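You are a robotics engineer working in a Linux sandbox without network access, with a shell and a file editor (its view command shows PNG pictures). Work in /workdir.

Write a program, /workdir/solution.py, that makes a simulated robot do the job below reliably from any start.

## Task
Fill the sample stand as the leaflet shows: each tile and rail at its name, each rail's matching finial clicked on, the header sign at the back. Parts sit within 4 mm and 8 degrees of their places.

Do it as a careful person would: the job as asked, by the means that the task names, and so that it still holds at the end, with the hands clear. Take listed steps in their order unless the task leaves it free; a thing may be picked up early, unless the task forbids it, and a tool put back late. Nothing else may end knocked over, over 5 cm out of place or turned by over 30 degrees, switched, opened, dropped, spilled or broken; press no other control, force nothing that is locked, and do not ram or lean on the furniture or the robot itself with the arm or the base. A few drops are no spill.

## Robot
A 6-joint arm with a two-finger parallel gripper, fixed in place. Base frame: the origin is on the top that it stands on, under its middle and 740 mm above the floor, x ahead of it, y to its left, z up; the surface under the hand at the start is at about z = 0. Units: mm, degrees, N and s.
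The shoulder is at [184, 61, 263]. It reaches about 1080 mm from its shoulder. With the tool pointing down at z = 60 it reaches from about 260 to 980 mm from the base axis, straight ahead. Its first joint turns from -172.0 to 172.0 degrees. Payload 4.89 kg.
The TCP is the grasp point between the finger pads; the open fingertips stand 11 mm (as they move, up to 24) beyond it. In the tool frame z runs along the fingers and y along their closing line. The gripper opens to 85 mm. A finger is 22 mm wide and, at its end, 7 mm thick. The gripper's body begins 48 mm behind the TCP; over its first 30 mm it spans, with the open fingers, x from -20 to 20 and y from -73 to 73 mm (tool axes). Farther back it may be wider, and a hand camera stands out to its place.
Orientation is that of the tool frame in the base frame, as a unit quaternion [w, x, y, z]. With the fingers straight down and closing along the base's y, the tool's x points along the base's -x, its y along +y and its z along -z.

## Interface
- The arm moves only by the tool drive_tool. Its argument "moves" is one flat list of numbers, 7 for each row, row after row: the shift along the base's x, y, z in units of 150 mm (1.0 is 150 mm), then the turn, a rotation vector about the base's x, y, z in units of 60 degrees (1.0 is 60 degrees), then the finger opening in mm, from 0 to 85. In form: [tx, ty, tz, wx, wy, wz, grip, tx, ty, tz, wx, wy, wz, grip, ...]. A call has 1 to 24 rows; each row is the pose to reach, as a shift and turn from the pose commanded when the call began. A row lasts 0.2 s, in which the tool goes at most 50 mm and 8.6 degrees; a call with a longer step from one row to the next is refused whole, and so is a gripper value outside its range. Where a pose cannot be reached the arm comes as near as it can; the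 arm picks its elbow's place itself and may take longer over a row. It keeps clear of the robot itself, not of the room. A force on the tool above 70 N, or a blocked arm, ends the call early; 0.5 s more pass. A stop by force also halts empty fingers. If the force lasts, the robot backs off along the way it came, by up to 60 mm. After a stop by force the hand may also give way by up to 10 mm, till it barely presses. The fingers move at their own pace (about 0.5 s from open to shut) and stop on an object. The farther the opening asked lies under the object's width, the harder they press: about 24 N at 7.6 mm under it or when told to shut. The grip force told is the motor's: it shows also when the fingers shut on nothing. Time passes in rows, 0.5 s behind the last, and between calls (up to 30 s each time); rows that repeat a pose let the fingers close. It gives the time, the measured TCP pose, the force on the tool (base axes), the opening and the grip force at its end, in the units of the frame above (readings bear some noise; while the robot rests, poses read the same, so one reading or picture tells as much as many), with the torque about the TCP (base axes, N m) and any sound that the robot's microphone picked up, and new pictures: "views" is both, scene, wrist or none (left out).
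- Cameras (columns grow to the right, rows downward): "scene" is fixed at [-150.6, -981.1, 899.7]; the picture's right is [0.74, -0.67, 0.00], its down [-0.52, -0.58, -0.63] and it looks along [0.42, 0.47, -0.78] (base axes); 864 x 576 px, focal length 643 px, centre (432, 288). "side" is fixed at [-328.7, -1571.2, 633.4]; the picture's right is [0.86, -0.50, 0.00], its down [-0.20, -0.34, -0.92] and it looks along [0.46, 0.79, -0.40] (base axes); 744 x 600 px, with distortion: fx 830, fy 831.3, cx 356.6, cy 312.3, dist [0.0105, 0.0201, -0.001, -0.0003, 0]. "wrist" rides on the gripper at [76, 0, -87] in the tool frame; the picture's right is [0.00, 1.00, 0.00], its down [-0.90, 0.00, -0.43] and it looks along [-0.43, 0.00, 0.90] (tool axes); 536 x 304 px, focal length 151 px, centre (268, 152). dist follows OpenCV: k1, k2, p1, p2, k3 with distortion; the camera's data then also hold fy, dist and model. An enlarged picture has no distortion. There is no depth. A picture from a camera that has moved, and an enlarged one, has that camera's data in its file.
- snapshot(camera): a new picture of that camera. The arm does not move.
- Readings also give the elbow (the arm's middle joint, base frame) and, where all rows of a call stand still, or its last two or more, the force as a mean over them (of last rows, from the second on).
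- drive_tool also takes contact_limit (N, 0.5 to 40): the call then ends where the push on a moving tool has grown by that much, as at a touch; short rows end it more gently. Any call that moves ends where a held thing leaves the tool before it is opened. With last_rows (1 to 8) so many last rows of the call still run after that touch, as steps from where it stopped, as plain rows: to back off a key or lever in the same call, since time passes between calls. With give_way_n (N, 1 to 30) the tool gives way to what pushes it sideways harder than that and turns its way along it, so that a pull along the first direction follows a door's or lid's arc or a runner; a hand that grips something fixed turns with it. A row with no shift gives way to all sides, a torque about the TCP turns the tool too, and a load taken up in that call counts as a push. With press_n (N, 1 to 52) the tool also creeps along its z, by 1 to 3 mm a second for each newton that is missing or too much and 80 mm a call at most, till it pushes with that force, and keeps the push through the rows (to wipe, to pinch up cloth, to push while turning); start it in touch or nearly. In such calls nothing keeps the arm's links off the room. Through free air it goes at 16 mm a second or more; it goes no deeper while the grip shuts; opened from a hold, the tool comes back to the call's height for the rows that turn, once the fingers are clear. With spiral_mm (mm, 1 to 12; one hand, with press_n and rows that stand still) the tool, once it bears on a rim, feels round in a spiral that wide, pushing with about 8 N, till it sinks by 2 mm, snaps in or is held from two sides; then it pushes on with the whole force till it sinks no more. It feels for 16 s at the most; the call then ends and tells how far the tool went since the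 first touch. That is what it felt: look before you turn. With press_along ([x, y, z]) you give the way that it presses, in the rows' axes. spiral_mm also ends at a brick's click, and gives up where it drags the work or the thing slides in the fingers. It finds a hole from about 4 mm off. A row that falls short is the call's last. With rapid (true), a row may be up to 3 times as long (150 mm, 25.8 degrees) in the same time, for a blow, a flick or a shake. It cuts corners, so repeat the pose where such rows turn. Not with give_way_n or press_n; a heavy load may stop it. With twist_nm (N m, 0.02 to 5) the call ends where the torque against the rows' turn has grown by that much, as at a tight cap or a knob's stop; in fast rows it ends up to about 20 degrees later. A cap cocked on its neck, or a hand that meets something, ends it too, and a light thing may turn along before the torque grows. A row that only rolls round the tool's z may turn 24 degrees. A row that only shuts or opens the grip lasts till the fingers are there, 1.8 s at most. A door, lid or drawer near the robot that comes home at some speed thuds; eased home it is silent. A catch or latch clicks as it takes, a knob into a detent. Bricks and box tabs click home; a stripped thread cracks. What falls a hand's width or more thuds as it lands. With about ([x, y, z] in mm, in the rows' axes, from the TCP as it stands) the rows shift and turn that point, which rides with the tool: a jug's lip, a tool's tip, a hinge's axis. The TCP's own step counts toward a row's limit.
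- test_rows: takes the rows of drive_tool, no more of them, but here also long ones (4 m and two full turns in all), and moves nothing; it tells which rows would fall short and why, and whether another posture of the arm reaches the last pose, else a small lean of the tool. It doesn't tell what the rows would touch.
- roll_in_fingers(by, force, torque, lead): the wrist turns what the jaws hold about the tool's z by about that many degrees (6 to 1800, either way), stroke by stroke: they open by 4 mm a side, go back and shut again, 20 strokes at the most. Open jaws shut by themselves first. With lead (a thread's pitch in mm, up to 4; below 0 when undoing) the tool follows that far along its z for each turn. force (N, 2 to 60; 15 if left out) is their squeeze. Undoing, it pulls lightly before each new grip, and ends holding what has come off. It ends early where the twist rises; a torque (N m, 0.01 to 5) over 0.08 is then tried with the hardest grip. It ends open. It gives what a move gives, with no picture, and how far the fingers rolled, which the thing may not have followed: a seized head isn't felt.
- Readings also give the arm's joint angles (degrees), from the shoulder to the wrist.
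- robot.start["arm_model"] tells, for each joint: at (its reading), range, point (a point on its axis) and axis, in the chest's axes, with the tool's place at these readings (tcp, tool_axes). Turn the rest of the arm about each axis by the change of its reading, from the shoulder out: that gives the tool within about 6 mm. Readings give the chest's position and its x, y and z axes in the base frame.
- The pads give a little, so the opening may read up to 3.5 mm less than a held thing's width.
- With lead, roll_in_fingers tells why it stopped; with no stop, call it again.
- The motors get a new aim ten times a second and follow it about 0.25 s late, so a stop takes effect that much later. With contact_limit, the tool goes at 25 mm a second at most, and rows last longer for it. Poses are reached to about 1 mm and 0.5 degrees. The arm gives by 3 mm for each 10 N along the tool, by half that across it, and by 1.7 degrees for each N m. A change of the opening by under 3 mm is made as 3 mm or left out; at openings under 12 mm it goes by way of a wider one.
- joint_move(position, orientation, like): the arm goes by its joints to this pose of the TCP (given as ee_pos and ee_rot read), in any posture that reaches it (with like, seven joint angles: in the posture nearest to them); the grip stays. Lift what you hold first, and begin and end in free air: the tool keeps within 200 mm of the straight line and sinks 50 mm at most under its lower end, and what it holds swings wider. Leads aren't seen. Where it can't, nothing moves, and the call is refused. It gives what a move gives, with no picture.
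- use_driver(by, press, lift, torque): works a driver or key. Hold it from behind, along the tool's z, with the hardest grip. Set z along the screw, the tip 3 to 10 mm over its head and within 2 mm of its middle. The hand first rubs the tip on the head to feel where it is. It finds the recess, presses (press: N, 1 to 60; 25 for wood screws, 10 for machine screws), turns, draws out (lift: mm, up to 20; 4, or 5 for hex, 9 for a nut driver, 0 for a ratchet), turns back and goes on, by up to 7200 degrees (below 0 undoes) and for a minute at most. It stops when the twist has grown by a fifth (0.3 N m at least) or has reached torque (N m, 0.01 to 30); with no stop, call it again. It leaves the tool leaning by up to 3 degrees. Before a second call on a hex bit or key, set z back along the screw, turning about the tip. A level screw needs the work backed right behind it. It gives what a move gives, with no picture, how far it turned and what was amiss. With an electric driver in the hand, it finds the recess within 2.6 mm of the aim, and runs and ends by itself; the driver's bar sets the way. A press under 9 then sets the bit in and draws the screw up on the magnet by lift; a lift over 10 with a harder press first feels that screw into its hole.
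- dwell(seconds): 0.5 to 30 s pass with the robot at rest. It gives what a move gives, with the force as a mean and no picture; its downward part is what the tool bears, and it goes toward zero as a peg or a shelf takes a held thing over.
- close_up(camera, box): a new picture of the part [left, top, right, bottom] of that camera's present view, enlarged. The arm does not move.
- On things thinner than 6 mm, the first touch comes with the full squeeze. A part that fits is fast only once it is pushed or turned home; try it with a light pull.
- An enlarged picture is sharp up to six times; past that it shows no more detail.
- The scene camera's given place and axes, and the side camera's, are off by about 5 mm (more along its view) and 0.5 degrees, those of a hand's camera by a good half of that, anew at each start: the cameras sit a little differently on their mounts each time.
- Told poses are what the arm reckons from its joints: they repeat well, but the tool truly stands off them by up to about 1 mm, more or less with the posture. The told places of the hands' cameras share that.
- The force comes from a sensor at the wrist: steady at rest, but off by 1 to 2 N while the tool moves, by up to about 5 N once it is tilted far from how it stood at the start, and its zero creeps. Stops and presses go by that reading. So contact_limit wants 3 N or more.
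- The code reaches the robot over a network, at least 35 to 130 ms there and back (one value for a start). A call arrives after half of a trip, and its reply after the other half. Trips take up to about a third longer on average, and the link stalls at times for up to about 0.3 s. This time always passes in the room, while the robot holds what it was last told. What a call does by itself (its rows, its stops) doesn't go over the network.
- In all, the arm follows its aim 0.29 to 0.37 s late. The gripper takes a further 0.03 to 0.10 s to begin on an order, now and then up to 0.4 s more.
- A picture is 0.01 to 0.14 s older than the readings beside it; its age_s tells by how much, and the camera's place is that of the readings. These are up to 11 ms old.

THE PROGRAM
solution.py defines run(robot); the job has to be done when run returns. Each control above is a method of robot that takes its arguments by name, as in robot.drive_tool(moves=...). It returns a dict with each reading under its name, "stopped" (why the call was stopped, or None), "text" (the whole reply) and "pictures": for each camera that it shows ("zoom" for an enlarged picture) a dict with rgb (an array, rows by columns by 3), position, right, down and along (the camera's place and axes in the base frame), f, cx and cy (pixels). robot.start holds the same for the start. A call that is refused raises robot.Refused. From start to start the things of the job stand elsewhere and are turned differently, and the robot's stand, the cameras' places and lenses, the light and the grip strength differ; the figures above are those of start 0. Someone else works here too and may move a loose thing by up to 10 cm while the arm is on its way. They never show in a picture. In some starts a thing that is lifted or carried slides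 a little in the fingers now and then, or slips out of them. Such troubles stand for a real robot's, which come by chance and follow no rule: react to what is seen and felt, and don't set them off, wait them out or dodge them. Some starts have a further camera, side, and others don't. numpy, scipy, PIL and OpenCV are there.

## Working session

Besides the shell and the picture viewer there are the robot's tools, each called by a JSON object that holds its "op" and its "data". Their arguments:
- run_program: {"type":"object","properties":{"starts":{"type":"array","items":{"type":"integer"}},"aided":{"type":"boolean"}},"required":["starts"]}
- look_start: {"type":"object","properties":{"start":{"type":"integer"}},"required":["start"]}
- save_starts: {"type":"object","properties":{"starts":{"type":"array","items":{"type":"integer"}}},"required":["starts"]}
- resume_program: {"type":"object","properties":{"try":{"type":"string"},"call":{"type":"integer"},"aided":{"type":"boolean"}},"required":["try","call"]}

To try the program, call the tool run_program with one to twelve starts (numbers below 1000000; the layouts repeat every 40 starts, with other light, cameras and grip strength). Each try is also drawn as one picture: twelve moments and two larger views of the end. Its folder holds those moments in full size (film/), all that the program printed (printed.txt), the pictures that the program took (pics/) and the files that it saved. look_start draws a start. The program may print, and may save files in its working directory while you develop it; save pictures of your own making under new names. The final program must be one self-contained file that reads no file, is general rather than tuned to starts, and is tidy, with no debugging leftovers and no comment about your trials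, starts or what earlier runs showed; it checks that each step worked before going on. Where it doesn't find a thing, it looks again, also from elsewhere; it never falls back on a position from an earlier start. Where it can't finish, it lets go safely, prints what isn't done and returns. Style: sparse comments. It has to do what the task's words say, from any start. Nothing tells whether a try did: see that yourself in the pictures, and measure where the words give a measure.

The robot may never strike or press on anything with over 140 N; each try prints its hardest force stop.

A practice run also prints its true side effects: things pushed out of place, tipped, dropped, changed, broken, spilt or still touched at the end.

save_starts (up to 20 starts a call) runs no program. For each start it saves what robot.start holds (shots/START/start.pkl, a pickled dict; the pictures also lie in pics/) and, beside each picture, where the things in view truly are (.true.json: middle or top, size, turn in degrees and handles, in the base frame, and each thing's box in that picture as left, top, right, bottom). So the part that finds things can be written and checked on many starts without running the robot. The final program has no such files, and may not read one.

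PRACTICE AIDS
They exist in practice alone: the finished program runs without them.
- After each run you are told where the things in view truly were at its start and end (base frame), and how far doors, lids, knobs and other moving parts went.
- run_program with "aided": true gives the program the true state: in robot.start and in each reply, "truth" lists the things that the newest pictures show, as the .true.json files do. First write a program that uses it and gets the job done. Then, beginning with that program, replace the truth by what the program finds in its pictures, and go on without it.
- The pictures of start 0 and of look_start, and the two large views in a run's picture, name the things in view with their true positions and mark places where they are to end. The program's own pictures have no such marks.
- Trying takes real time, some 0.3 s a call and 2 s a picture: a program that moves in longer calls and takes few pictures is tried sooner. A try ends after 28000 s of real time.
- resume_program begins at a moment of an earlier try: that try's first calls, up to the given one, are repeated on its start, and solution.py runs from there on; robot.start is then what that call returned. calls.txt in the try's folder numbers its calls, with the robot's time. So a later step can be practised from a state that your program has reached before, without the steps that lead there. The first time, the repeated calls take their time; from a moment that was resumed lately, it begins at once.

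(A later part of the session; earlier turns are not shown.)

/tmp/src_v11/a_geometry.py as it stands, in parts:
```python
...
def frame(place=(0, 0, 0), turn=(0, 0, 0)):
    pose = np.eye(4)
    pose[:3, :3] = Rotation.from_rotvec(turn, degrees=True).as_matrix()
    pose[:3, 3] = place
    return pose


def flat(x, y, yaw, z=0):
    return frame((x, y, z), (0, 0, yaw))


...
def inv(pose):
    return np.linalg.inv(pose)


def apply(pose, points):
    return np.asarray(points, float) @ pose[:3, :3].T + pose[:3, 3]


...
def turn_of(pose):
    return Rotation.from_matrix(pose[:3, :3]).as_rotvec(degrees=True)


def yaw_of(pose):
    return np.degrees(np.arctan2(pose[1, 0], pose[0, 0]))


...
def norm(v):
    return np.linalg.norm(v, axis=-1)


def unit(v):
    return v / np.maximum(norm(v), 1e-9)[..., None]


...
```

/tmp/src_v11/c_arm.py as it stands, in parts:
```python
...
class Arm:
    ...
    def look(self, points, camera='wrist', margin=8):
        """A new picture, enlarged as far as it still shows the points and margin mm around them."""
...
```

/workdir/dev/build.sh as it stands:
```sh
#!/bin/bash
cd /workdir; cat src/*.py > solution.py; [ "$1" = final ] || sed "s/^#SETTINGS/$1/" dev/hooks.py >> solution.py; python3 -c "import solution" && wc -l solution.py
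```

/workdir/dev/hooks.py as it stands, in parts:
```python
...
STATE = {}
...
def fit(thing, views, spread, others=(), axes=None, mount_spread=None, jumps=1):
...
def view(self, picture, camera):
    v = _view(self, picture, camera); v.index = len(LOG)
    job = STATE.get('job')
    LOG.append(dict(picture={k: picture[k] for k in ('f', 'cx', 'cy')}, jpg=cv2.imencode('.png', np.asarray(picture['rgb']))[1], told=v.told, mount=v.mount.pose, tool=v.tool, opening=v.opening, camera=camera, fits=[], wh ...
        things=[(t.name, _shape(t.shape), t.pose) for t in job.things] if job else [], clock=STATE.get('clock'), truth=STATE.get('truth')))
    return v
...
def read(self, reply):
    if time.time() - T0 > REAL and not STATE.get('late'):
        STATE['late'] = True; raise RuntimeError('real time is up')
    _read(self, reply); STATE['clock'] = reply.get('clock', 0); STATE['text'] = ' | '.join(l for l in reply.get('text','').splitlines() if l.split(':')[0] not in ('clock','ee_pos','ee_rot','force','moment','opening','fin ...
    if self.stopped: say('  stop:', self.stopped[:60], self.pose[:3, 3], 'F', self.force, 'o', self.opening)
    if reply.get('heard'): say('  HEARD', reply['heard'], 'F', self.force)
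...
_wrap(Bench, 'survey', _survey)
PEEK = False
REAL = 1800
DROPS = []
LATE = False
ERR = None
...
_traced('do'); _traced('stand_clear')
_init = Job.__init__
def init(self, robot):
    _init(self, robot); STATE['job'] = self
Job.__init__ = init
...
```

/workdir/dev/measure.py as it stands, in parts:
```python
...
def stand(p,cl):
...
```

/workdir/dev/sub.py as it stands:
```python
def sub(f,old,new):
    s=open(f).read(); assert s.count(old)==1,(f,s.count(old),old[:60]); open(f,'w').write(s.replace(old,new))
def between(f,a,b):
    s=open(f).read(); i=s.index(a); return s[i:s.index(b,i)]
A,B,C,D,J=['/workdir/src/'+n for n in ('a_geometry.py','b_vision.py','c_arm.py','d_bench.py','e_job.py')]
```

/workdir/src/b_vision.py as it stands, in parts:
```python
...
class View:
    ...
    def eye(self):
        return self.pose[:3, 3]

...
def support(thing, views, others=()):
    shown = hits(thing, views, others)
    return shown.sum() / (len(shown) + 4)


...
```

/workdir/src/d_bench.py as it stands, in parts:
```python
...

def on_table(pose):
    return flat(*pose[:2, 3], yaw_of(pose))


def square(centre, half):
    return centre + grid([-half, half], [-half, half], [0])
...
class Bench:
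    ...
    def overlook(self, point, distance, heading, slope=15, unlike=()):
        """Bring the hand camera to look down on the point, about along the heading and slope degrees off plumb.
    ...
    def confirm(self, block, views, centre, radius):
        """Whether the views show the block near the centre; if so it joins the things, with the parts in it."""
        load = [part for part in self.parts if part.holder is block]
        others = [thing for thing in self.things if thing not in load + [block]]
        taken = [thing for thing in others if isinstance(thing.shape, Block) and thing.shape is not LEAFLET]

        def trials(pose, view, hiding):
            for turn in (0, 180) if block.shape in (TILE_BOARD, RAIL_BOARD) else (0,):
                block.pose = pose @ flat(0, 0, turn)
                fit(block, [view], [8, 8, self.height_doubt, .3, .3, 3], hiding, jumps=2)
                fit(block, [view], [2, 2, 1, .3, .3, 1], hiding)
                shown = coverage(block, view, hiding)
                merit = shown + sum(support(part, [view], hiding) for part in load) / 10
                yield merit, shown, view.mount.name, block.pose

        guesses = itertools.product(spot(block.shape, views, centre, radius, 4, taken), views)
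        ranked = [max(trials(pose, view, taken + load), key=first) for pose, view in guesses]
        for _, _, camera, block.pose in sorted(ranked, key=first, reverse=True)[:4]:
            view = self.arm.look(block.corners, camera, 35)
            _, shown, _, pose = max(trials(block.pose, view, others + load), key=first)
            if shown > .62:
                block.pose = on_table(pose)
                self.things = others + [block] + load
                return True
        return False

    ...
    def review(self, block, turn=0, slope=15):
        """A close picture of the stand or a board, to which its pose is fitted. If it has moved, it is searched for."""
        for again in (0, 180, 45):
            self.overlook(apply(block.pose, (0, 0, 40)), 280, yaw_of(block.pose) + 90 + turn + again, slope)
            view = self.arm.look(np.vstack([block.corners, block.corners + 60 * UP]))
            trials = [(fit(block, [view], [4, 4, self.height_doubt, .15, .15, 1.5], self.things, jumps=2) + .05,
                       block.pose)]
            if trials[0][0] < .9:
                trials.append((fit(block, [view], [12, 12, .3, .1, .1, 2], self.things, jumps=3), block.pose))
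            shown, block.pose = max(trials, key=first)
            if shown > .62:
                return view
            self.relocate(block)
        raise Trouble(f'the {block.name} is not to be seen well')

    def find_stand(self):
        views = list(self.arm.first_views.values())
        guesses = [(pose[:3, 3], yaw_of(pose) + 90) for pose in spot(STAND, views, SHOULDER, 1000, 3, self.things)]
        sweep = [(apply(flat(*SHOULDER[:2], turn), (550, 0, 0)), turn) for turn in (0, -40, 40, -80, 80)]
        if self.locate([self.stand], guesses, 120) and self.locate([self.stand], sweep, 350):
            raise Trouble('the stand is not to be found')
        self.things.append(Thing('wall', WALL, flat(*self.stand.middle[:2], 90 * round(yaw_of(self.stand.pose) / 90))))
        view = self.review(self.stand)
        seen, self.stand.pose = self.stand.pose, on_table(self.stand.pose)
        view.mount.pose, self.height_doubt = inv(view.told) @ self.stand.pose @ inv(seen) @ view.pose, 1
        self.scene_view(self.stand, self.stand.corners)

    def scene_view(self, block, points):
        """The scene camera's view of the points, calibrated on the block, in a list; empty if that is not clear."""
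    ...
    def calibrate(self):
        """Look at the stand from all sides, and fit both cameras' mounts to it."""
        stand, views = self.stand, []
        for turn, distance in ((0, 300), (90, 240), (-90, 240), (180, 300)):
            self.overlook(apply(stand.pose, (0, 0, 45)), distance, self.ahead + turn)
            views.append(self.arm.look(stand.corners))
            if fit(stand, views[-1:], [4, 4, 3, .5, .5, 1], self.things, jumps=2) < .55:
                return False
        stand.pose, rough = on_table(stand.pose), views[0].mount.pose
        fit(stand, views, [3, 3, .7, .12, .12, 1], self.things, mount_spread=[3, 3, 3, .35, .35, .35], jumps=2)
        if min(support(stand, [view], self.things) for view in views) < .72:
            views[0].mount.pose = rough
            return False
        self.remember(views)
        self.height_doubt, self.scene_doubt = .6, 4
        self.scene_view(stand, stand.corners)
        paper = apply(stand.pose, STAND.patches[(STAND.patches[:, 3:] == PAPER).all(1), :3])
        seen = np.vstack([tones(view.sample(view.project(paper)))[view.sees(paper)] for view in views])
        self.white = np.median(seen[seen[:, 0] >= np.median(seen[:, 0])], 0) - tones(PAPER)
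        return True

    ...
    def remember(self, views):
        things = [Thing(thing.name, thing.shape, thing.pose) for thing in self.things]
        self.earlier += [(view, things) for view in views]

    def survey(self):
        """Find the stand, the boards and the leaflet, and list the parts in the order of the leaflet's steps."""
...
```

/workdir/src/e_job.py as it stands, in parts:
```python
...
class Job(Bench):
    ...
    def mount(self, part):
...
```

{"op": "run_program", "data": {"starts": [221,222,223,224,225,226,227,228,229,230,231,232]}}

```text
start 221: the program ran to its end; ended at 680 s after 445 calls; force stops 0; side effects: none; picture: runs/037_start221/film.png
truly, at the start (base frame, mm): sample stand middle [319.0, -473.0, 45.0], turned -93.0 degrees; blue enamel tile middle [305.0, -223.0, 47.0], turned -90.0 degrees; red enamel tile middle [365.0, -127.0, 47.0], turned -90.0 degrees; cream enamel tile middle [245.0, -223.0, 47.0], turned -90.0 degrees; green enamel tile middle [245.0, -127.0, 47.0], turned -90.0 degrees; black enamel tile middle [365.0, -223.0, 47.0], turned -90.0 degrees; yellow enamel tile middle [305.0, -127.0, 47.0], turned -90.0 degrees; header sign middle [420.0, -175.0, 49.0], turned -90.0 degrees; brass rail sample middle [376.0, -767.0, 56.0], turned -92.0 degrees; copper rail sample middle [375.0, -822.0, 56.0], turned -92.0 degrees; nickel rail sample middle [378.0, -712.0, 56.0], turned -92.0 degrees; brass finial middle [280.0, -819.0, 25.0], turned 88.0 degrees; copper finial middle [174.0, -720.0, 16.0], turned -55.0 degrees; nickel finial middle [117.0, -691.0, 16.0], turned -70.0 degrees; tile board middle [320.0, -175.0, 14.0], turned -90.0 degrees
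truly, at the end (base frame, mm): sample stand middle [319.0, -473.0, 45.0], turned -93.0 degrees; blue enamel tile middle [275.0, -345.0, 46.0], turned -93.0 degrees; red enamel tile middle [271.0, -415.0, 46.0], turned -93.0 degrees; cream enamel tile middle [268.0, -485.0, 46.0], turned -93.0 degrees; green enamel tile middle [330.0, -349.0, 70.0], turned -93.0 degrees; black enamel tile middle [326.0, -418.0, 70.0], turned -93.0 degrees; yellow enamel tile middle [322.0, -488.0, 70.0], turned -93.0 degrees; header sign middle [384.0, -421.0, 112.0], turned -93.0 degrees; brass rail sample middle [259.0, -585.0, 55.0], turned -92.0 degrees; copper rail sample middle [313.0, -587.0, 55.0], turned -93.0 degrees; nickel rail sample middle [366.0, -590.0, 55.0], turned -95.0 degrees; brass finial middle [259.0, -585.0, 106.0], turned 89.0 degrees; copper finial middle [313.0, -587.0, 106.0], turned -44.0 degrees; nickel finial middle [366.0, -590.0, 106.0], turned -59.0 degrees; rail board middle [326.0, -766.0, 15.0], turned -92.0 degrees; stand leaflet middle [565.0, -724.0, 133.0], turned -90.0 degrees
brass rail: it slid to the fingertips
The stand is filled.

start 222: the program ran to its end; ended at 645 s after 428 calls; force stops 0; side effects: none; picture: runs/037_start222/film.png
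truly, at the start (base frame, mm): sample stand middle [320.0, -482.0, 45.0], turned -91.0 degrees; blue enamel tile middle [309.0, -227.0, 47.0], turned -89.0 degrees; red enamel tile middle [367.0, -129.0, 47.0], turned -89.0 degrees; cream enamel tile middle [249.0, -228.0, 47.0], turned -89.0 degrees; green enamel tile middle [247.0, -132.0, 47.0], turned -89.0 degrees; black enamel tile middle [369.0, -225.0, 47.0], turned -89.0 degrees; yellow enamel tile middle [307.0, -131.0, 47.0], turned -89.0 degrees; header sign middle [423.0, -177.0, 49.0], turned -89.0 degrees; brass rail sample middle [370.0, -770.0, 56.0], turned -90.0 degrees; copper rail sample middle [370.0, -825.0, 56.0], turned -90.0 degrees; nickel rail sample middle [370.0, -715.0, 56.0], turned -90.0 degrees; brass finial middle [286.0, -939.0, 16.0], turned 152.0 degrees; copper finial middle [131.0, -663.0, 16.0], turned 139.0 degrees; nickel finial middle [275.0, -770.0, 25.0], turned 90.0 degrees; tile board middle [323.0, -178.0, 14.0], turned -89.0 degrees
truly, at the end (base frame, mm): sample stand middle [320.0, -482.0, 45.0], turned -91.0 degrees; blue enamel tile middle [271.0, -355.0, 46.0], turned -90.0 degrees; red enamel tile middle [270.0, -426.0, 46.0], turned -90.0 degrees; cream enamel tile middle [268.0, -496.0, 46.0], turned -91.0 degrees; green enamel tile middle [326.0, -357.0, 70.0], turned -90.0 degrees; black enamel tile middle [325.0, -426.0, 70.0], turned -90.0 degrees; yellow enamel tile middle [324.0, -497.0, 70.0], turned -90.0 degrees; header sign middle [381.0, -427.0, 112.0], turned -90.0 degrees; brass rail sample middle [264.0, -596.0, 55.0], turned -91.0 degrees; copper rail sample middle [319.0, -596.0, 55.0], turned -90.0 degrees; nickel rail sample middle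 [373.0, -597.0, 55.0], turned -90.0 degrees; brass finial middle [264.0, -596.0, 106.0], turned 144.0 degrees; copper finial middle [319.0, -596.0, 106.0], turned 149.0 degrees; nickel finial middle [373.0, -597.0, 106.0], turned 104.0 degrees; tile board middle [323.0, -178.0, 14.0], turned -89.0 degrees; rail board middle [320.0, -770.0, 15.0], turned -90.0 degrees
The stand is filled.

start 223: the program ran to its end; ended at 608 s after 399 calls; force stops 0; side effects: none; picture: runs/037_start223/film.png
truly, at the start (base frame, mm): sample stand middle [520.0, -300.0, 45.0], turned -180.0 degrees; blue enamel tile middle [777.0, -305.0, 47.0], turned 180.0 degrees; red enamel tile middle [873.0, -365.0, 47.0], turned 180.0 degrees; cream enamel tile middle [777.0, -245.0, 47.0], turned 180.0 degrees; green enamel tile middle [873.0, -245.0, 47.0], turned 180.0 degrees; black enamel tile middle [777.0, -365.0, 47.0], turned 180.0 degrees; yellow enamel tile middle [873.0, -305.0, 47.0], turned 180.0 degrees; header sign middle [825.0, -420.0, 49.0], turned 180.0 degrees; brass rail sample middle [215.0, -378.0, 56.0], turned 176.0 degrees; copper rail sample middle [160.0, -374.0, 56.0], turned 176.0 degrees; nickel rail sample middle [270.0, -381.0, 56.0], turned 176.0 degrees; brass finial middle [166.0, -279.0, 25.0], turned -4.0 degrees; copper finial middle [315.0, -261.0, 25.0], turned -130.0 degrees; nickel finial middle [355.0, -120.0, 16.0], turned 62.0 degrees
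truly, at the end (base frame, mm): sample stand middle [520.0, -300.0, 45.0], turned -180.0 degrees; blue enamel tile middle [645.0, -249.0, 46.0], turned 180.0 degrees; red enamel tile middle [575.0, -249.0, 46.0], turned -180.0 degrees; cream enamel tile middle [505.0, -249.0, 46.0], turned 180.0 degrees; green enamel tile middle [645.0, -304.0, 70.0], turned 180.0 degrees; black enamel tile middle [575.0, -304.0, 70.0], turned 180.0 degrees; yellow enamel tile middle [505.0, -304.0, 70.0], turned 180.0 degrees; header sign middle [575.0, -360.0, 112.0], turned -180.0 degrees; brass rail sample middle [405.0, -246.0, 55.0], turned -180.0 degrees; copper rail sample middle [405.0, -300.0, 55.0], turned 179.0 degrees; nickel rail sample middle [405.0, -354.0, 55.0], turned 180.0 degrees; brass finial middle [405.0, -246.0, 106.0], turned 37.0 degrees; copper finial middle [405.0, -300.0, 106.0], turned -131.0 degrees; nickel finial middle [405.0, -354.0, 106.0], turned 46.0 degrees; rail board middle [218.0, -328.0, 15.0], turned 176.0 degrees; stand leaflet middle [272.0, -570.0, 133.0], turned -180.0 degrees
The stand is filled.

start 224: the program ran to its end; ended at 700 s after 425 calls; force stops 0; side effects: none; picture: runs/037_start224/film.png
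truly, at the start (base frame, mm): sample stand middle [304.0, -479.0, 45.0], turned -89.0 degrees; blue enamel tile middle [323.0, -225.0, 47.0], turned -89.0 degrees; red enamel tile middle [381.0, -128.0, 47.0], turned -89.0 degrees; cream enamel tile middle [263.0, -227.0, 47.0], turned -89.0 degrees; green enamel tile middle [261.0, -131.0, 47.0], turned -89.0 degrees; black enamel tile middle [383.0, -224.0, 47.0], turned -89.0 degrees; yellow enamel tile middle [321.0, -129.0, 47.0], turned -89.0 degrees; header sign middle [437.0, -175.0, 49.0], turned -89.0 degrees; brass rail sample middle [370.0, -770.0, 56.0], turned -90.0 degrees; copper rail sample middle [370.0, -825.0, 56.0], turned -90.0 degrees; nickel rail sample middle [370.0, -715.0, 56.0], turned -90.0 degrees; brass finial middle [275.0, -825.0, 25.0], turned 90.0 degrees; copper finial middle [239.0, -713.0, 25.0], turned -36.0 degrees; nickel finial middle [133.0, -697.0, 16.0], turned 86.0 degrees
truly, at the end (base frame, mm): sample stand middle [304.0, -479.0, 45.0], turned -89.0 degrees; blue enamel tile middle [251.0, -355.0, 46.0], turned -89.0 degrees; red enamel tile middle [253.0, -424.0, 46.0], turned -89.0 degrees; cream enamel tile middle [253.0, -495.0, 46.0], turned -89.0 degrees; green enamel tile middle [307.0, -355.0, 70.0], turned -89.0 degrees; black enamel tile middle [308.0, -424.0, 70.0], turned -89.0 degrees; yellow enamel tile middle [308.0, -494.0, 70.0], turned -89.0 degrees; header sign middle [363.0, -423.0, 112.0], turned -89.0 degrees; brass rail sample middle [251.0, -594.0, 55.0], turned -89.0 degrees; copper rail sample middle [305.0, -594.0, 55.0], turned -90.0 degrees; nickel rail sample middle [359.0, -593.0, 55.0], turned -90.0 degrees; brass finial middle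 [251.0, -594.0, 106.0], turned 91.0 degrees; copper finial middle [305.0, -594.0, 106.0], turned -30.0 degrees; nickel finial middle [359.0, -593.0, 106.0], turned 101.0 degrees; tile board middle [337.0, -177.0, 14.0], turned -89.0 degrees; rail board middle [320.0, -770.0, 15.0], turned -90.0 degrees
The stand is filled.

start 225: the program ran to its end; ended at 634 s after 405 calls; force stops 0; side effects: none; picture: runs/037_start225/film.png
truly, at the start (base frame, mm): sample stand middle [528.0, -311.0, 45.0], turned -180.0 degrees; blue enamel tile middle [777.0, -305.0, 47.0], turned 180.0 degrees; red enamel tile middle [873.0, -365.0, 47.0], turned 180.0 degrees; cream enamel tile middle [777.0, -245.0, 47.0], turned 180.0 degrees; green enamel tile middle [873.0, -245.0, 47.0], turned 180.0 degrees; black enamel tile middle [777.0, -365.0, 47.0], turned 180.0 degrees; yellow enamel tile middle [873.0, -305.0, 47.0], turned 180.0 degrees; header sign middle [825.0, -420.0, 49.0], turned 180.0 degrees; brass rail sample middle [230.0, -370.0, 56.0], turned 180.0 degrees; copper rail sample middle [175.0, -370.0, 56.0], turned 180.0 degrees; nickel rail sample middle [285.0, -370.0, 56.0], turned 180.0 degrees; brass finial middle [143.0, -292.0, 25.0], turned 162.0 degrees; copper finial middle [314.0, -146.0, 13.0], turned -175.0 degrees; nickel finial middle [340.0, -101.0, 16.0], turned -157.0 degrees; stand leaflet middle [222.0, -569.0, 133.0], turned 178.0 degrees; rail board middle [230.0, -320.0, 15.0], turned 180.0 degrees
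truly, at the end (base frame, mm): sample stand middle [528.0, -311.0, 45.0], turned -180.0 degrees; blue enamel tile middle [653.0, -259.0, 46.0], turned -180.0 degrees; red enamel tile middle [583.0, -260.0, 46.0], turned -180.0 degrees; cream enamel tile middle [513.0, -259.0, 46.0], turned -180.0 degrees; green enamel tile middle [653.0, -314.0, 70.0], turned -180.0 degrees; black enamel tile middle [583.0, -315.0, 70.0], turned -180.0 degrees; yellow enamel tile middle [513.0, -314.0, 70.0], turned -180.0 degrees; header sign middle [583.0, -370.0, 112.0], turned -180.0 degrees; brass rail sample middle [413.0, -257.0, 55.0], turned 179.0 degrees; copper rail sample middle [413.0, -311.0, 55.0], turned -180.0 degrees; nickel rail sample middle [413.0, -365.0, 55.0], turned 180.0 degrees; brass finial middle [413.0, -257.0, 106.0], turned -157.0 degrees; copper finial middle [413.0, -311.0, 106.0], turned -165.0 degrees; nickel finial middle [413.0, -365.0, 106.0], turned -162.0 degrees; tile board middle [825.0, -320.0, 14.0], turned -180.0 degrees; rail board middle [230.0, -320.0, 15.0], turned 180.0 degrees
The stand is filled.

start 226: the program ran to its end; ended at 733 s after 456 calls; force stops 0; side effects: none; picture: runs/037_start226/film.png
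truly, at the start (base frame, mm): sample stand middle [516.0, -323.0, 45.0], turned -175.0 degrees; blue enamel tile middle [777.0, -305.0, 47.0], turned 180.0 degrees; red enamel tile middle [873.0, -365.0, 47.0], turned 180.0 degrees; cream enamel tile middle [777.0, -245.0, 47.0], turned 180.0 degrees; green enamel tile middle [873.0, -245.0, 47.0], turned 180.0 degrees; black enamel tile middle [777.0, -365.0, 47.0], turned 180.0 degrees; yellow enamel tile middle [873.0, -305.0, 47.0], turned 180.0 degrees; header sign middle [825.0, -420.0, 49.0], turned 180.0 degrees; brass rail sample middle [230.0, -370.0, 56.0], turned 180.0 degrees; copper rail sample middle [175.0, -370.0, 56.0], turned 180.0 degrees; nickel rail sample middle [285.0, -370.0, 56.0], turned 180.0 degrees; brass finial middle [63.0, -400.0, 16.0], turned -102.0 degrees; copper finial middle [281.0, -173.0, 13.0], turned -112.0 degrees; nickel finial middle [254.0, -161.0, 16.0], turned 124.0 degrees; stand leaflet middle [247.0, -553.0, 133.0], turned 177.0 degrees; rail board middle [230.0, -320.0, 15.0], turned 180.0 degrees
truly, at the end (base frame, mm): sample stand middle [516.0, -323.0, 45.0], turned -175.0 degrees; blue enamel tile middle [636.0, -263.0, 46.0], turned -175.0 degrees; red enamel tile middle [567.0, -268.0, 46.0], turned -175.0 degrees; cream enamel tile middle [497.0, -273.0, 46.0], turned -175.0 degrees; green enamel tile middle [641.0, -317.0, 70.0], turned -175.0 degrees; black enamel tile middle [571.0, -323.0, 70.0], turned -175.0 degrees; yellow enamel tile middle [501.0, -329.0, 70.0], turned -176.0 degrees; header sign middle [576.0, -378.0, 112.0], turned -175.0 degrees; brass rail sample middle [397.0, -278.0, 55.0], turned -175.0 degrees; copper rail sample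 middle [401.0, -332.0, 55.0], turned -176.0 degrees; nickel rail sample middle [405.0, -386.0, 55.0], turned -176.0 degrees; brass finial middle [397.0, -278.0, 106.0], turned -112.0 degrees; copper finial middle [401.0, -332.0, 106.0], turned -86.0 degrees; nickel finial middle [405.0, -386.0, 106.0], turned -141.0 degrees; tile board middle [825.0, -320.0, 14.0], turned -180.0 degrees; rail board middle [230.0, -320.0, 15.0], turned 180.0 degrees
The stand is filled.

start 227: the program ran to its end; ended at 611 s after 396 calls; force stops 0; side effects: none; picture: runs/037_start227/film.png
truly, at the start (base frame, mm): sample stand middle [312.0, -485.0, 45.0], turned -93.0 degrees; blue enamel tile middle [305.0, -223.0, 47.0], turned -90.0 degrees; red enamel tile middle [365.0, -127.0, 47.0], turned -90.0 degrees; cream enamel tile middle [245.0, -223.0, 47.0], turned -90.0 degrees; green enamel tile middle [245.0, -127.0, 47.0], turned -90.0 degrees; black enamel tile middle [365.0, -223.0, 47.0], turned -90.0 degrees; yellow enamel tile middle [305.0, -127.0, 47.0], turned -90.0 degrees; header sign middle [420.0, -175.0, 49.0], turned -90.0 degrees; brass rail sample middle [370.0, -770.0, 56.0], turned -90.0 degrees; copper rail sample middle [370.0, -825.0, 56.0], turned -90.0 degrees; nickel rail sample middle [370.0, -715.0, 56.0], turned -90.0 degrees; brass finial middle [274.0, -859.0, 25.0], turned -33.0 degrees; copper finial middle [227.0, -714.0, 25.0], turned 111.0 degrees; nickel finial middle [275.0, -770.0, 25.0], turned 90.0 degrees; tile board middle [320.0, -175.0, 14.0], turned -90.0 degrees
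truly, at the end (base frame, mm): sample stand middle [312.0, -485.0, 45.0], turned -93.0 degrees; blue enamel tile middle [267.0, -358.0, 46.0], turned -93.0 degrees; red enamel tile middle [263.0, -428.0, 46.0], turned -93.0 degrees; cream enamel tile middle [260.0, -498.0, 46.0], turned -93.0 degrees; green enamel tile middle [322.0, -361.0, 70.0], turned -92.0 degrees; black enamel tile middle [319.0, -431.0, 70.0], turned -92.0 degrees; yellow enamel tile middle [315.0, -500.0, 70.0], turned -93.0 degrees; header sign middle [374.0, -433.0, 112.0], turned -93.0 degrees; brass rail sample middle [253.0, -597.0, 55.0], turned -93.0 degrees; copper rail sample middle [306.0, -600.0, 55.0], turned -93.0 degrees; nickel rail sample middle [360.0, -603.0, 55.0], turned -92.0 degrees; brass finial middle [253.0, -597.0, 106.0], turned -31.0 degrees; copper finial middle [306.0, -600.0, 106.0], turned 122.0 degrees; nickel finial middle [360.0, -603.0, 106.0], turned 103.0 degrees; tile board middle [320.0, -175.0, 14.0], turned -90.0 degrees; rail board middle [320.0, -770.0, 15.0], turned -90.0 degrees
The stand is filled.

start 228: the program ran to its end; ended at 690 s after 456 calls; force stops 0; side effects: none; picture: runs/037_start228/film.png
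truly, at the start (base frame, mm): sample stand middle [524.0, -311.0, 45.0], turned 177.0 degrees; blue enamel tile middle [777.0, -305.0, 47.0], turned 180.0 degrees; red enamel tile middle [873.0, -365.0, 47.0], turned 180.0 degrees; cream enamel tile middle [777.0, -245.0, 47.0], turned 180.0 degrees; green enamel tile middle [873.0, -245.0, 47.0], turned 180.0 degrees; black enamel tile middle [777.0, -365.0, 47.0], turned 180.0 degrees; yellow enamel tile middle [873.0, -305.0, 47.0], turned 180.0 degrees; header sign middle [825.0, -420.0, 49.0], turned 180.0 degrees; brass rail sample middle [230.0, -370.0, 56.0], turned -180.0 degrees; copper rail sample middle [175.0, -370.0, 56.0], turned -180.0 degrees; nickel rail sample middle [285.0, -370.0, 56.0], turned -180.0 degrees; brass finial middle [58.0, -393.0, 16.0], turned 10.0 degrees; copper finial middle [312.0, -282.0, 25.0], turned -135.0 degrees; nickel finial middle [329.0, -127.0, 16.0], turned -34.0 degrees
truly, at the end (base frame, mm): sample stand middle [524.0, -311.0, 45.0], turned 177.0 degrees; blue enamel tile middle [652.0, -267.0, 46.0], turned 177.0 degrees; red enamel tile middle [582.0, -263.0, 46.0], turned 177.0 degrees; cream enamel tile middle [512.0, -260.0, 46.0], turned 177.0 degrees; green enamel tile middle [649.0, -322.0, 70.0], turned 177.0 degrees; black enamel tile middle [579.0, -319.0, 70.0], turned 177.0 degrees; yellow enamel tile middle [509.0, -314.0, 70.0], turned 177.0 degrees; header sign middle [576.0, -374.0, 112.0], turned 177.0 degrees; brass rail sample middle [412.0, -251.0, 55.0], turned 178.0 degrees; copper rail sample middle [409.0, -305.0, 55.0], turned 177.0 degrees; nickel rail sample middle [406.0, -359.0, 55.0], turned 177.0 degrees; brass finial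 middle [412.0, -251.0, 106.0], turned 144.0 degrees; copper finial middle [409.0, -305.0, 106.0], turned -123.0 degrees; nickel finial middle [406.0, -359.0, 106.0], turned -50.0 degrees; rail board middle [230.0, -320.0, 15.0], turned 180.0 degrees; stand leaflet middle [248.0, -564.0, 133.0], turned -178.0 degrees
The stand is filled.

start 229: the program ran to its end; ended at 671 s after 403 calls; force stops 0; side effects: none; picture: runs/037_start229/film.png
truly, at the start (base frame, mm): sample stand middle [528.0, -310.0, 45.0], turned -179.0 degrees; blue enamel tile middle [777.0, -305.0, 47.0], turned 180.0 degrees; red enamel tile middle [873.0, -365.0, 47.0], turned 180.0 degrees; cream enamel tile middle [777.0, -245.0, 47.0], turned 180.0 degrees; green enamel tile middle [873.0, -245.0, 47.0], turned 180.0 degrees; black enamel tile middle [777.0, -365.0, 47.0], turned 180.0 degrees; yellow enamel tile middle [873.0, -305.0, 47.0], turned 180.0 degrees; header sign middle [825.0, -420.0, 49.0], turned 180.0 degrees; brass rail sample middle [230.0, -370.0, 56.0], turned -180.0 degrees; copper rail sample middle [175.0, -370.0, 56.0], turned -180.0 degrees; nickel rail sample middle [285.0, -370.0, 56.0], turned -180.0 degrees; brass finial middle [137.0, -280.0, 25.0], turned -51.0 degrees; copper finial middle [318.0, -124.0, 16.0], turned 51.0 degrees; nickel finial middle [212.0, -278.0, 25.0], turned 115.0 degrees
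truly, at the end (base frame, mm): sample stand middle [528.0, -310.0, 45.0], turned -179.0 degrees; blue enamel tile middle [652.0, -256.0, 46.0], turned -179.0 degrees; red enamel tile middle [582.0, -258.0, 46.0], turned -179.0 degrees; cream enamel tile middle [512.0, -260.0, 46.0], turned -179.0 degrees; green enamel tile middle [653.0, -312.0, 70.0], turned -179.0 degrees; black enamel tile middle [584.0, -314.0, 70.0], turned -179.0 degrees; yellow enamel tile middle [513.0, -315.0, 70.0], turned -179.0 degrees; header sign middle [585.0, -369.0, 112.0], turned -179.0 degrees; brass rail sample middle [413.0, -258.0, 55.0], turned -179.0 degrees; copper rail sample middle [413.0, -312.0, 55.0], turned -179.0 degrees; nickel rail sample middle [414.0, -367.0, 55.0], turned -179.0 degrees; brass finial middle [413.0, -258.0, 106.0], turned -5.0 degrees; copper finial middle [413.0, -312.0, 106.0], turned 51.0 degrees; nickel finial middle [414.0, -367.0, 106.0], turned 141.0 degrees; tile board middle [825.0, -320.0, 14.0], turned -180.0 degrees
The stand is filled.

start 230: the program ran to its end; ended at 637 s after 403 calls; force stops 0; side effects: none; picture: runs/037_start230/film.png
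truly, at the start (base frame, mm): sample stand middle [517.0, -307.0, 45.0], turned -179.0 degrees; blue enamel tile middle [777.0, -305.0, 47.0], turned 180.0 degrees; red enamel tile middle [873.0, -365.0, 47.0], turned 180.0 degrees; cream enamel tile middle [777.0, -245.0, 47.0], turned 180.0 degrees; green enamel tile middle [873.0, -245.0, 47.0], turned 180.0 degrees; black enamel tile middle [777.0, -365.0, 47.0], turned 180.0 degrees; yellow enamel tile middle [873.0, -305.0, 47.0], turned 180.0 degrees; header sign middle [825.0, -420.0, 49.0], turned 180.0 degrees; brass rail sample middle [230.0, -370.0, 56.0], turned -180.0 degrees; copper rail sample middle [175.0, -370.0, 56.0], turned -180.0 degrees; nickel rail sample middle [285.0, -370.0, 56.0], turned -180.0 degrees; brass finial middle [90.0, -391.0, 16.0], turned -51.0 degrees; copper finial middle [371.0, -173.0, 16.0], turned 12.0 degrees; nickel finial middle [243.0, -146.0, 16.0], turned -69.0 degrees; rail board middle [230.0, -320.0, 15.0], turned 180.0 degrees; stand leaflet middle [237.0, -562.0, 133.0], turned 177.0 degrees
truly, at the end (base frame, mm): sample stand middle [517.0, -307.0, 45.0], turned -179.0 degrees; blue enamel tile middle [640.0, -254.0, 46.0], turned -179.0 degrees; red enamel tile middle [570.0, -255.0, 46.0], turned -179.0 degrees; cream enamel tile middle [501.0, -257.0, 46.0], turned -179.0 degrees; green enamel tile middle [642.0, -308.0, 70.0], turned -179.0 degrees; black enamel tile middle [572.0, -311.0, 70.0], turned -179.0 degrees; yellow enamel tile middle [502.0, -312.0, 70.0], turned -179.0 degrees; header sign middle [573.0, -366.0, 112.0], turned -179.0 degrees; brass rail sample middle [400.0, -256.0, 55.0], turned -179.0 degrees; copper rail sample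 middle [402.0, -310.0, 55.0], turned -171.0 degrees; nickel rail sample middle [403.0, -364.0, 55.0], turned -178.0 degrees; brass finial middle [400.0, -256.0, 106.0], turned -1.0 degrees; copper finial middle [402.0, -310.0, 106.0], turned 11.0 degrees; nickel finial middle [403.0, -364.0, 106.0], turned -73.0 degrees; tile board middle [825.0, -320.0, 14.0], turned 180.0 degrees; rail board middle [230.0, -320.0, 15.0], turned -180.0 degrees
The stand is filled.

start 231: the program ran to its end; ended at 862 s after 547 calls; force stops 0; side effects: none; picture: runs/037_start231/film.png
truly, at the start (base frame, mm): sample stand middle [520.0, -300.0, 45.0], turned -180.0 degrees; blue enamel tile middle [777.0, -305.0, 47.0], turned 180.0 degrees; red enamel tile middle [873.0, -365.0, 47.0], turned 180.0 degrees; cream enamel tile middle [777.0, -245.0, 47.0], turned 180.0 degrees; green enamel tile middle [873.0, -245.0, 47.0], turned 180.0 degrees; black enamel tile middle [777.0, -365.0, 47.0], turned 180.0 degrees; yellow enamel tile middle [873.0, -305.0, 47.0], turned 180.0 degrees; header sign middle [825.0, -420.0, 49.0], turned 180.0 degrees; brass rail sample middle [230.0, -370.0, 56.0], turned -180.0 degrees; copper rail sample middle [175.0, -370.0, 56.0], turned -180.0 degrees; nickel rail sample middle [285.0, -370.0, 56.0], turned -180.0 degrees; brass finial middle [59.0, -343.0, 16.0], turned 36.0 degrees; copper finial middle [318.0, -251.0, 25.0], turned 121.0 degrees; nickel finial middle [239.0, -243.0, 25.0], turned -129.0 degrees; stand leaflet middle [267.0, -559.0, 133.0], turned -178.0 degrees; rail board middle [230.0, -320.0, 15.0], turned 180.0 degrees
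truly, at the end (base frame, mm): sample stand middle [520.0, -300.0, 45.0], turned -180.0 degrees; blue enamel tile middle [645.0, -249.0, 46.0], turned 180.0 degrees; red enamel tile middle [575.0, -249.0, 46.0], turned 180.0 degrees; cream enamel tile middle [505.0, -249.0, 46.0], turned -180.0 degrees; green enamel tile middle [645.0, -304.0, 70.0], turned 180.0 degrees; black enamel tile middle [575.0, -304.0, 70.0], turned 180.0 degrees; yellow enamel tile middle [505.0, -304.0, 70.0], turned 180.0 degrees; header sign middle [575.0, -361.0, 112.0], turned -180.0 degrees; brass rail sample middle [405.0, -246.0, 55.0], turned -178.0 degrees; copper rail sample middle [405.0, -300.0, 55.0], turned -176.0 degrees; nickel rail sample middle [405.0, -354.0, 55.0], turned -180.0 degrees; brass finial middle [405.0, -246.0, 106.0], turned 163.0 degrees; copper finial middle [405.0, -300.0, 106.0], turned 108.0 degrees; nickel finial middle [405.0, -354.0, 106.0], turned -63.0 degrees; tile board middle [825.0, -320.0, 14.0], turned 180.0 degrees; stand leaflet middle [267.0, -559.0, 133.0], turned -178.0 degrees
copper rail: it slid to the fingertips
nickel finial: it slipped out of the fingers
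The stand is filled.

start 232: the program ran to its end; ended at 180 s after 108 calls; force stops 0; side effects: none; picture: runs/037_start232/film.png
truly, at the start (base frame, mm): sample stand middle [520.0, -313.0, 45.0], turned -179.0 degrees; blue enamel tile middle [774.0, -318.0, 47.0], turned 180.0 degrees; red enamel tile middle [870.0, -378.0, 47.0], turned 180.0 degrees; cream enamel tile middle [774.0, -258.0, 47.0], turned 180.0 degrees; green enamel tile middle [870.0, -258.0, 47.0], turned 180.0 degrees; black enamel tile middle [774.0, -378.0, 47.0], turned 180.0 degrees; yellow enamel tile middle [870.0, -318.0, 47.0], turned 180.0 degrees; header sign middle [822.0, -433.0, 49.0], turned 180.0 degrees; brass rail sample middle [230.0, -370.0, 56.0], turned -180.0 degrees; copper rail sample middle [175.0, -370.0, 56.0], turned -180.0 degrees; nickel rail sample middle [285.0, -370.0, 56.0], turned -180.0 degrees; brass finial middle [148.0, -292.0, 25.0], turned -57.0 degrees; copper finial middle [297.0, -251.0, 25.0], turned 71.0 degrees; nickel finial middle [311.0, -84.0, 16.0], turned 25.0 degrees; rail board middle [230.0, -320.0, 15.0], turned 180.0 degrees
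truly, at the end (base frame, mm): sample stand middle [520.0, -313.0, 45.0], turned -179.0 degrees; blue enamel tile middle [774.0, -318.0, 47.0], turned 180.0 degrees; red enamel tile middle [870.0, -378.0, 47.0], turned 180.0 degrees; cream enamel tile middle [774.0, -258.0, 47.0], turned 180.0 degrees; green enamel tile middle [870.0, -258.0, 47.0], turned 180.0 degrees; black enamel tile middle [774.0, -378.0, 47.0], turned 180.0 degrees; yellow enamel tile middle [870.0, -318.0, 47.0], turned 180.0 degrees; header sign middle [822.0, -433.0, 49.0], turned 180.0 degrees; brass rail sample middle [230.0, -370.0, 56.0], turned -180.0 degrees; copper rail sample middle [175.0, -370.0, 56.0], turned -180.0 degrees; nickel rail sample middle [285.0, -370.0, 56.0], turned -180.0 degrees; brass finial middle [148.0, -292.0, 25.0], turned -57.0 degrees; copper finial middle [297.0, -251.0, 25.0], turned 71.0 degrees; nickel finial middle [311.0, -84.0, 16.0], turned 25.0 degrees; rail board middle [230.0, -320.0, 15.0], turned 180.0 degrees
Given up: the cameras do not agree on the stand
Not in place: all parts
```

```bash
cd /workdir; md5sum solution.py; dev/build.sh "PATIENCE = 10"
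```

```text
9e51f390275e31e5561a9821f6267d38  solution.py
2234 solution.py
```

{"op": "run_program", "data": {"starts": [232], "aided": true}}

```text
start 232: the program ran to its end; ended at 172 s after 108 calls; force stops 0; side effects: none; picture: runs/038_start232/film.png
truly, at the start (base frame, mm): sample stand middle [520.0, -313.0, 45.0], turned -179.0 degrees; blue enamel tile middle [774.0, -318.0, 47.0], turned 180.0 degrees; red enamel tile middle [870.0, -378.0, 47.0], turned 180.0 degrees; cream enamel tile middle [774.0, -258.0, 47.0], turned 180.0 degrees; green enamel tile middle [870.0, -258.0, 47.0], turned 180.0 degrees; black enamel tile middle [774.0, -378.0, 47.0], turned 180.0 degrees; yellow enamel tile middle [870.0, -318.0, 47.0], turned 180.0 degrees; header sign middle [822.0, -433.0, 49.0], turned 180.0 degrees; brass rail sample middle [230.0, -370.0, 56.0], turned -180.0 degrees; copper rail sample middle [175.0, -370.0, 56.0], turned -180.0 degrees; nickel rail sample middle [285.0, -370.0, 56.0], turned -180.0 degrees; brass finial middle [148.0, -292.0, 25.0], turned -57.0 degrees; copper finial middle [297.0, -251.0, 25.0], turned 71.0 degrees; nickel finial middle [311.0, -84.0, 16.0], turned 25.0 degrees; rail board middle [230.0, -320.0, 15.0], turned 180.0 degrees
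truly, at the end (base frame, mm): sample stand middle [520.0, -313.0, 45.0], turned -179.0 degrees; blue enamel tile middle [774.0, -318.0, 47.0], turned 180.0 degrees; red enamel tile middle [870.0, -378.0, 47.0], turned 180.0 degrees; cream enamel tile middle [774.0, -258.0, 47.0], turned 180.0 degrees; green enamel tile middle [870.0, -258.0, 47.0], turned 180.0 degrees; black enamel tile middle [774.0, -378.0, 47.0], turned 180.0 degrees; yellow enamel tile middle [870.0, -318.0, 47.0], turned 180.0 degrees; header sign middle [822.0, -433.0, 49.0], turned 180.0 degrees; brass rail sample middle [230.0, -370.0, 56.0], turned -180.0 degrees; copper rail sample middle [175.0, -370.0, 56.0], turned -180.0 degrees; nickel rail sample middle [285.0, -370.0, 56.0], turned -180.0 degrees; brass finial middle [148.0, -292.0, 25.0], turned -57.0 degrees; copper finial middle [297.0, -251.0, 25.0], turned 71.0 degrees; nickel finial middle [311.0, -84.0, 16.0], turned 25.0 degrees; rail board middle [230.0, -320.0, 15.0], turned 180.0 degrees
Given up: the cameras do not agree on the stand
Not in place: all parts
[172] END real 121 cpu 47
```

```bash
cd /workdir; cp /tmp/final_v11.py solution.py; cut -c1-200 runs/038_start232/trace.txt | head -70
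```

```text
[15] located stand True [ 523.13 -319.96    0.  ] yaw -178.7 up [ 0. -0.] 1.00
[21]  fit review stand v[5] 0.99 d[-3.92 -6.14 -6.93] [-0.13  0.08 -0.49]
[21]  fit scene_view stand v[6] 0.98 d[ 3.99  6.24 -0.42] [ 0.06 -0.06  0.48]
[21]  fit scene_view stand v[6] 0.98 d[-0.04  2.3  -0.4 ] [ 0.07 -0.06 -0.67]
[26] located tile board False [ 924.09 -153.01    0.12] yaw 160.5 up [0.02 0.03] 1.00
[26] located rail board True [ 241.85 -317.03    0.  ] yaw 179.8 up [0. 0.] 1.00
[26] located leaflet True [ 283.48 -460.5     0.  ] yaw 179.2 up [0. 0.] 1.00
[47] located tile board True [ 815.71 -333.73    0.  ] yaw 179.7 up [0. 0.] 1.00
[62]  fit calibrate stand v[19] 0.99 d[0.08 0.05 0.14] [-0.21  0.04  0.03]
[68]  fit calibrate stand v[20] 0.93 d[ 5.61 -7.93 -0.02] [ 0.27 -0.25 -0.03]
[77]  fit calibrate stand v[21] 0.40 d[ 5.15 -6.33 -3.81] [-0.31 -0.15 -0.11]
[77] calibrated False [ 515.84 -299.69   -3.66] yaw -179.3 up [ 0.36 -0.25] 1.00 white [0. 0. 0.]
[83] located stand True [ 526.9  -313.74    0.  ] yaw -179.2 up [ 0. -0.] 1.00
[90]  fit calibrate stand v[25] 0.99 d[0.03 0.02 0.22] [-0.17  0.05  0.03]
[95]  fit calibrate stand v[26] 0.94 d[ 5.83 -7.62 -0.38] [ 0.2  -0.26 -0.05]
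[105]  fit calibrate stand v[27] 0.39 d[ 4.83 -6.38 -3.51] [-0.16 -0.2  -0.11]
[105] calibrated False [ 515.99 -299.93   -3.64] yaw -179.3 up [ 0.41 -0.12] 1.00 white [0. 0. 0.]
[111] located stand True [ 526.9  -313.73    0.  ] yaw -179.2 up [ 0. -0.] 1.00
[118]  fit calibrate stand v[31] 0.99 d[-0.16  0.09  0.13] [-0.16  0.02  0.01]
[124]  fit calibrate stand v[32] 0.94 d[ 6.16 -7.83 -0.36] [ 0.15 -0.21 -0.01]
[133]  fit calibrate stand v[33] 0.41 d[ 4.53 -6.48 -3.5 ] [-0.18 -0.24 -0.11]
[133] calibrated False [ 516.16 -299.68   -3.69] yaw -179.3 up [ 0.44 -0.19] 1.00 white [0. 0. 0.]
[139] located stand True [ 526.88 -313.7     0.  ] yaw -179.2 up [ 0. -0.] 1.00
[146]  fit calibrate stand v[37] 0.99 d[-0.06 -0.02  0.34] [-0.18  0.06  0.02]
[152]  fit calibrate stand v[38] 0.94 d[ 5.99 -7.72 -0.05] [ 0.27 -0.21 -0.01]
[162]  fit calibrate stand v[39] 0.41 d[ 4.71 -6.44 -3.98] [-0.31 -0.4  -0.2 ]
[162] calibrated False [ 516.03 -299.7    -3.67] yaw -179.4 up [ 0.55 -0.21] 1.00 white [0. 0. 0.]
[168] located stand True [ 526.89 -313.7     0.  ] yaw -179.2 up [ 0. -0.] 1.00
Given up: the cameras do not agree on the stand
Not in place: all parts
[172] END real 121 cpu 47
```

```bash
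cd /workdir; cat > /tmp/e5.py <<'E'
exec(open('/workdir/dev/sub.py').read())
sub(D,"""        view = self.review(self.stand)
        seen, self.stand.pose = self.stand.pose, on_table(self.stand.pose)
        view.mount.pose, self.height_doubt = inv(view.told) @ self.stand.pose @ inv(seen) @ view.pose, 1
        self.scene_view(self.stand, self.stand.corners)
""","""        self.reconcile(self.review(self.stand), [])
        self.height_doubt = 1.5
        self.scene_view(self.stand, self.stand.corners)

    def reconcile(self, view, notes):
        \"\"\"Note where the view shows the stand, and shift the camera's mount until all notes agree with the table.\"\"\"
        place = apply(view.told @ inv(view.pose), self.stand.pose[:3, 3])
        notes.append(np.c_[np.eye(3, 2), -view.told[:3, :3], place])
        rows = np.vstack(notes + [.1 * np.eye(3, 6, 2)])
        x, y, *shift = np.linalg.lstsq(rows[:, :5], rows[:, 5], rcond=None)[0]
        view.mount.pose, self.stand.pose = frame(shift), flat(x, y, yaw_of(self.stand.pose))
""")
sub(D,between(D,"        stand, views = self.stand, []\n","        self.remember(views)\n        self.height_doubt"),
"""        stand, views, notes = self.stand, [], []
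        for turn, distance in ((0, 300), (90, 240), (-90, 240), (180, 300)):
            self.overlook(apply(stand.pose, (0, 0, 45)), distance, self.ahead + turn)
            views.append(self.arm.look(stand.corners, margin=15))
            for doubt in (4, 10):
                if fit(stand, views[-1:], [doubt, doubt, 3, .5, .5, 1], self.things, jumps=3) > .75:
                    break
            if support(stand, views[-1:], self.things) < .55:
                return False
            self.reconcile(views[-1], notes)
        fit(stand, views, [3, 3, .7, .12, .12, 1], self.things, mount_spread=[3, 3, 3, .35, .35, .35], jumps=2)
        if min(support(stand, [view], self.things) for view in views) < .72:
            return False
""")
sub(D,"def on_table(pose):\n    return flat(*pose[:2, 3], yaw_of(pose))\n\n\n","")
sub(D,"block.pose = on_table(pose)","block.pose = flat(*pose[:2, 3], yaw_of(pose))")
sub(D,between(D,"            trials = [(fit(block, [view], [4, 4, self.height_doubt","            shown, block.pose = max(trials, key=first)"),
"""            near, far = [4, 4, self.height_doubt, .15, .15, 1.5], [12, 12, self.height_doubt / 2, .1, .1, 2]
            trials = [(fit(block, [view], near, self.things, jumps=2) + .05, block.pose)]
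            if trials[0][0] < .9:
                trials.append((fit(block, [view], far, self.things, jumps=3), block.pose))
""")
H='/workdir/dev/hooks.py'
sub(H,"PEEK = False\n","PEEK = False\nSKEW = 0\nSURVEY_ONLY = False\n")
sub(H,"_init = Job.__init__\ndef init(self, robot):\n","""_camera_pose = camera_pose
def camera_pose(picture):
    pose = _camera_pose(picture)
    if not SKEW: return pose
    return pose @ STATE['skew'][int(norm(pose[:3, 3] - STATE['scene']) < 2)]
if SURVEY_ONLY:
    def _do(self):
        self.survey(); self.surveyed = False
        t = {x['name']: x for x in self.arm.robot.close_up(camera='scene', box=[0, 0, 800, 550]).get('truth', [])}
        print('SURVEY ok; mount', self.arm.mounts['wrist'].pose[:3, 3], turn_of(self.arm.mounts['wrist'].pose), 'scene doubt', self.scene_doubt)
        print('stand', self.stand.pose[:3, 3], round(yaw_of(self.stand.pose), 1), 'worst part', max((round(float(norm(p.middle - x['centre'])), 1) for p in self.parts[:10] for x in t.values() if all(w in x['name'] for w in p.name.split())), default=None))
    Job.do = _do
_init = Job.__init__
def init(self, robot):
    STATE['scene'] = np.array(robot.start['pictures']['scene']['position'])
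    r = np.random.default_rng(int(robot.start['pictures']['wrist']['rgb'].sum()))
    STATE['skew'] = [frame(SKEW * 8 * unit(r.normal(size=3)), SKEW * .5 * unit(r.normal(size=3))), frame(SKEW * 11 * unit(r.normal(size=3)), SKEW * .8 * unit(r.normal(size=3)))]
""")
E
python3 /tmp/e5.py; awk 'length>120{print FILENAME":"FNR": "length}' src/*.py; dev/build.sh "SKEW = 1; SURVEY_ONLY = True"
```

```text
2256 solution.py
```

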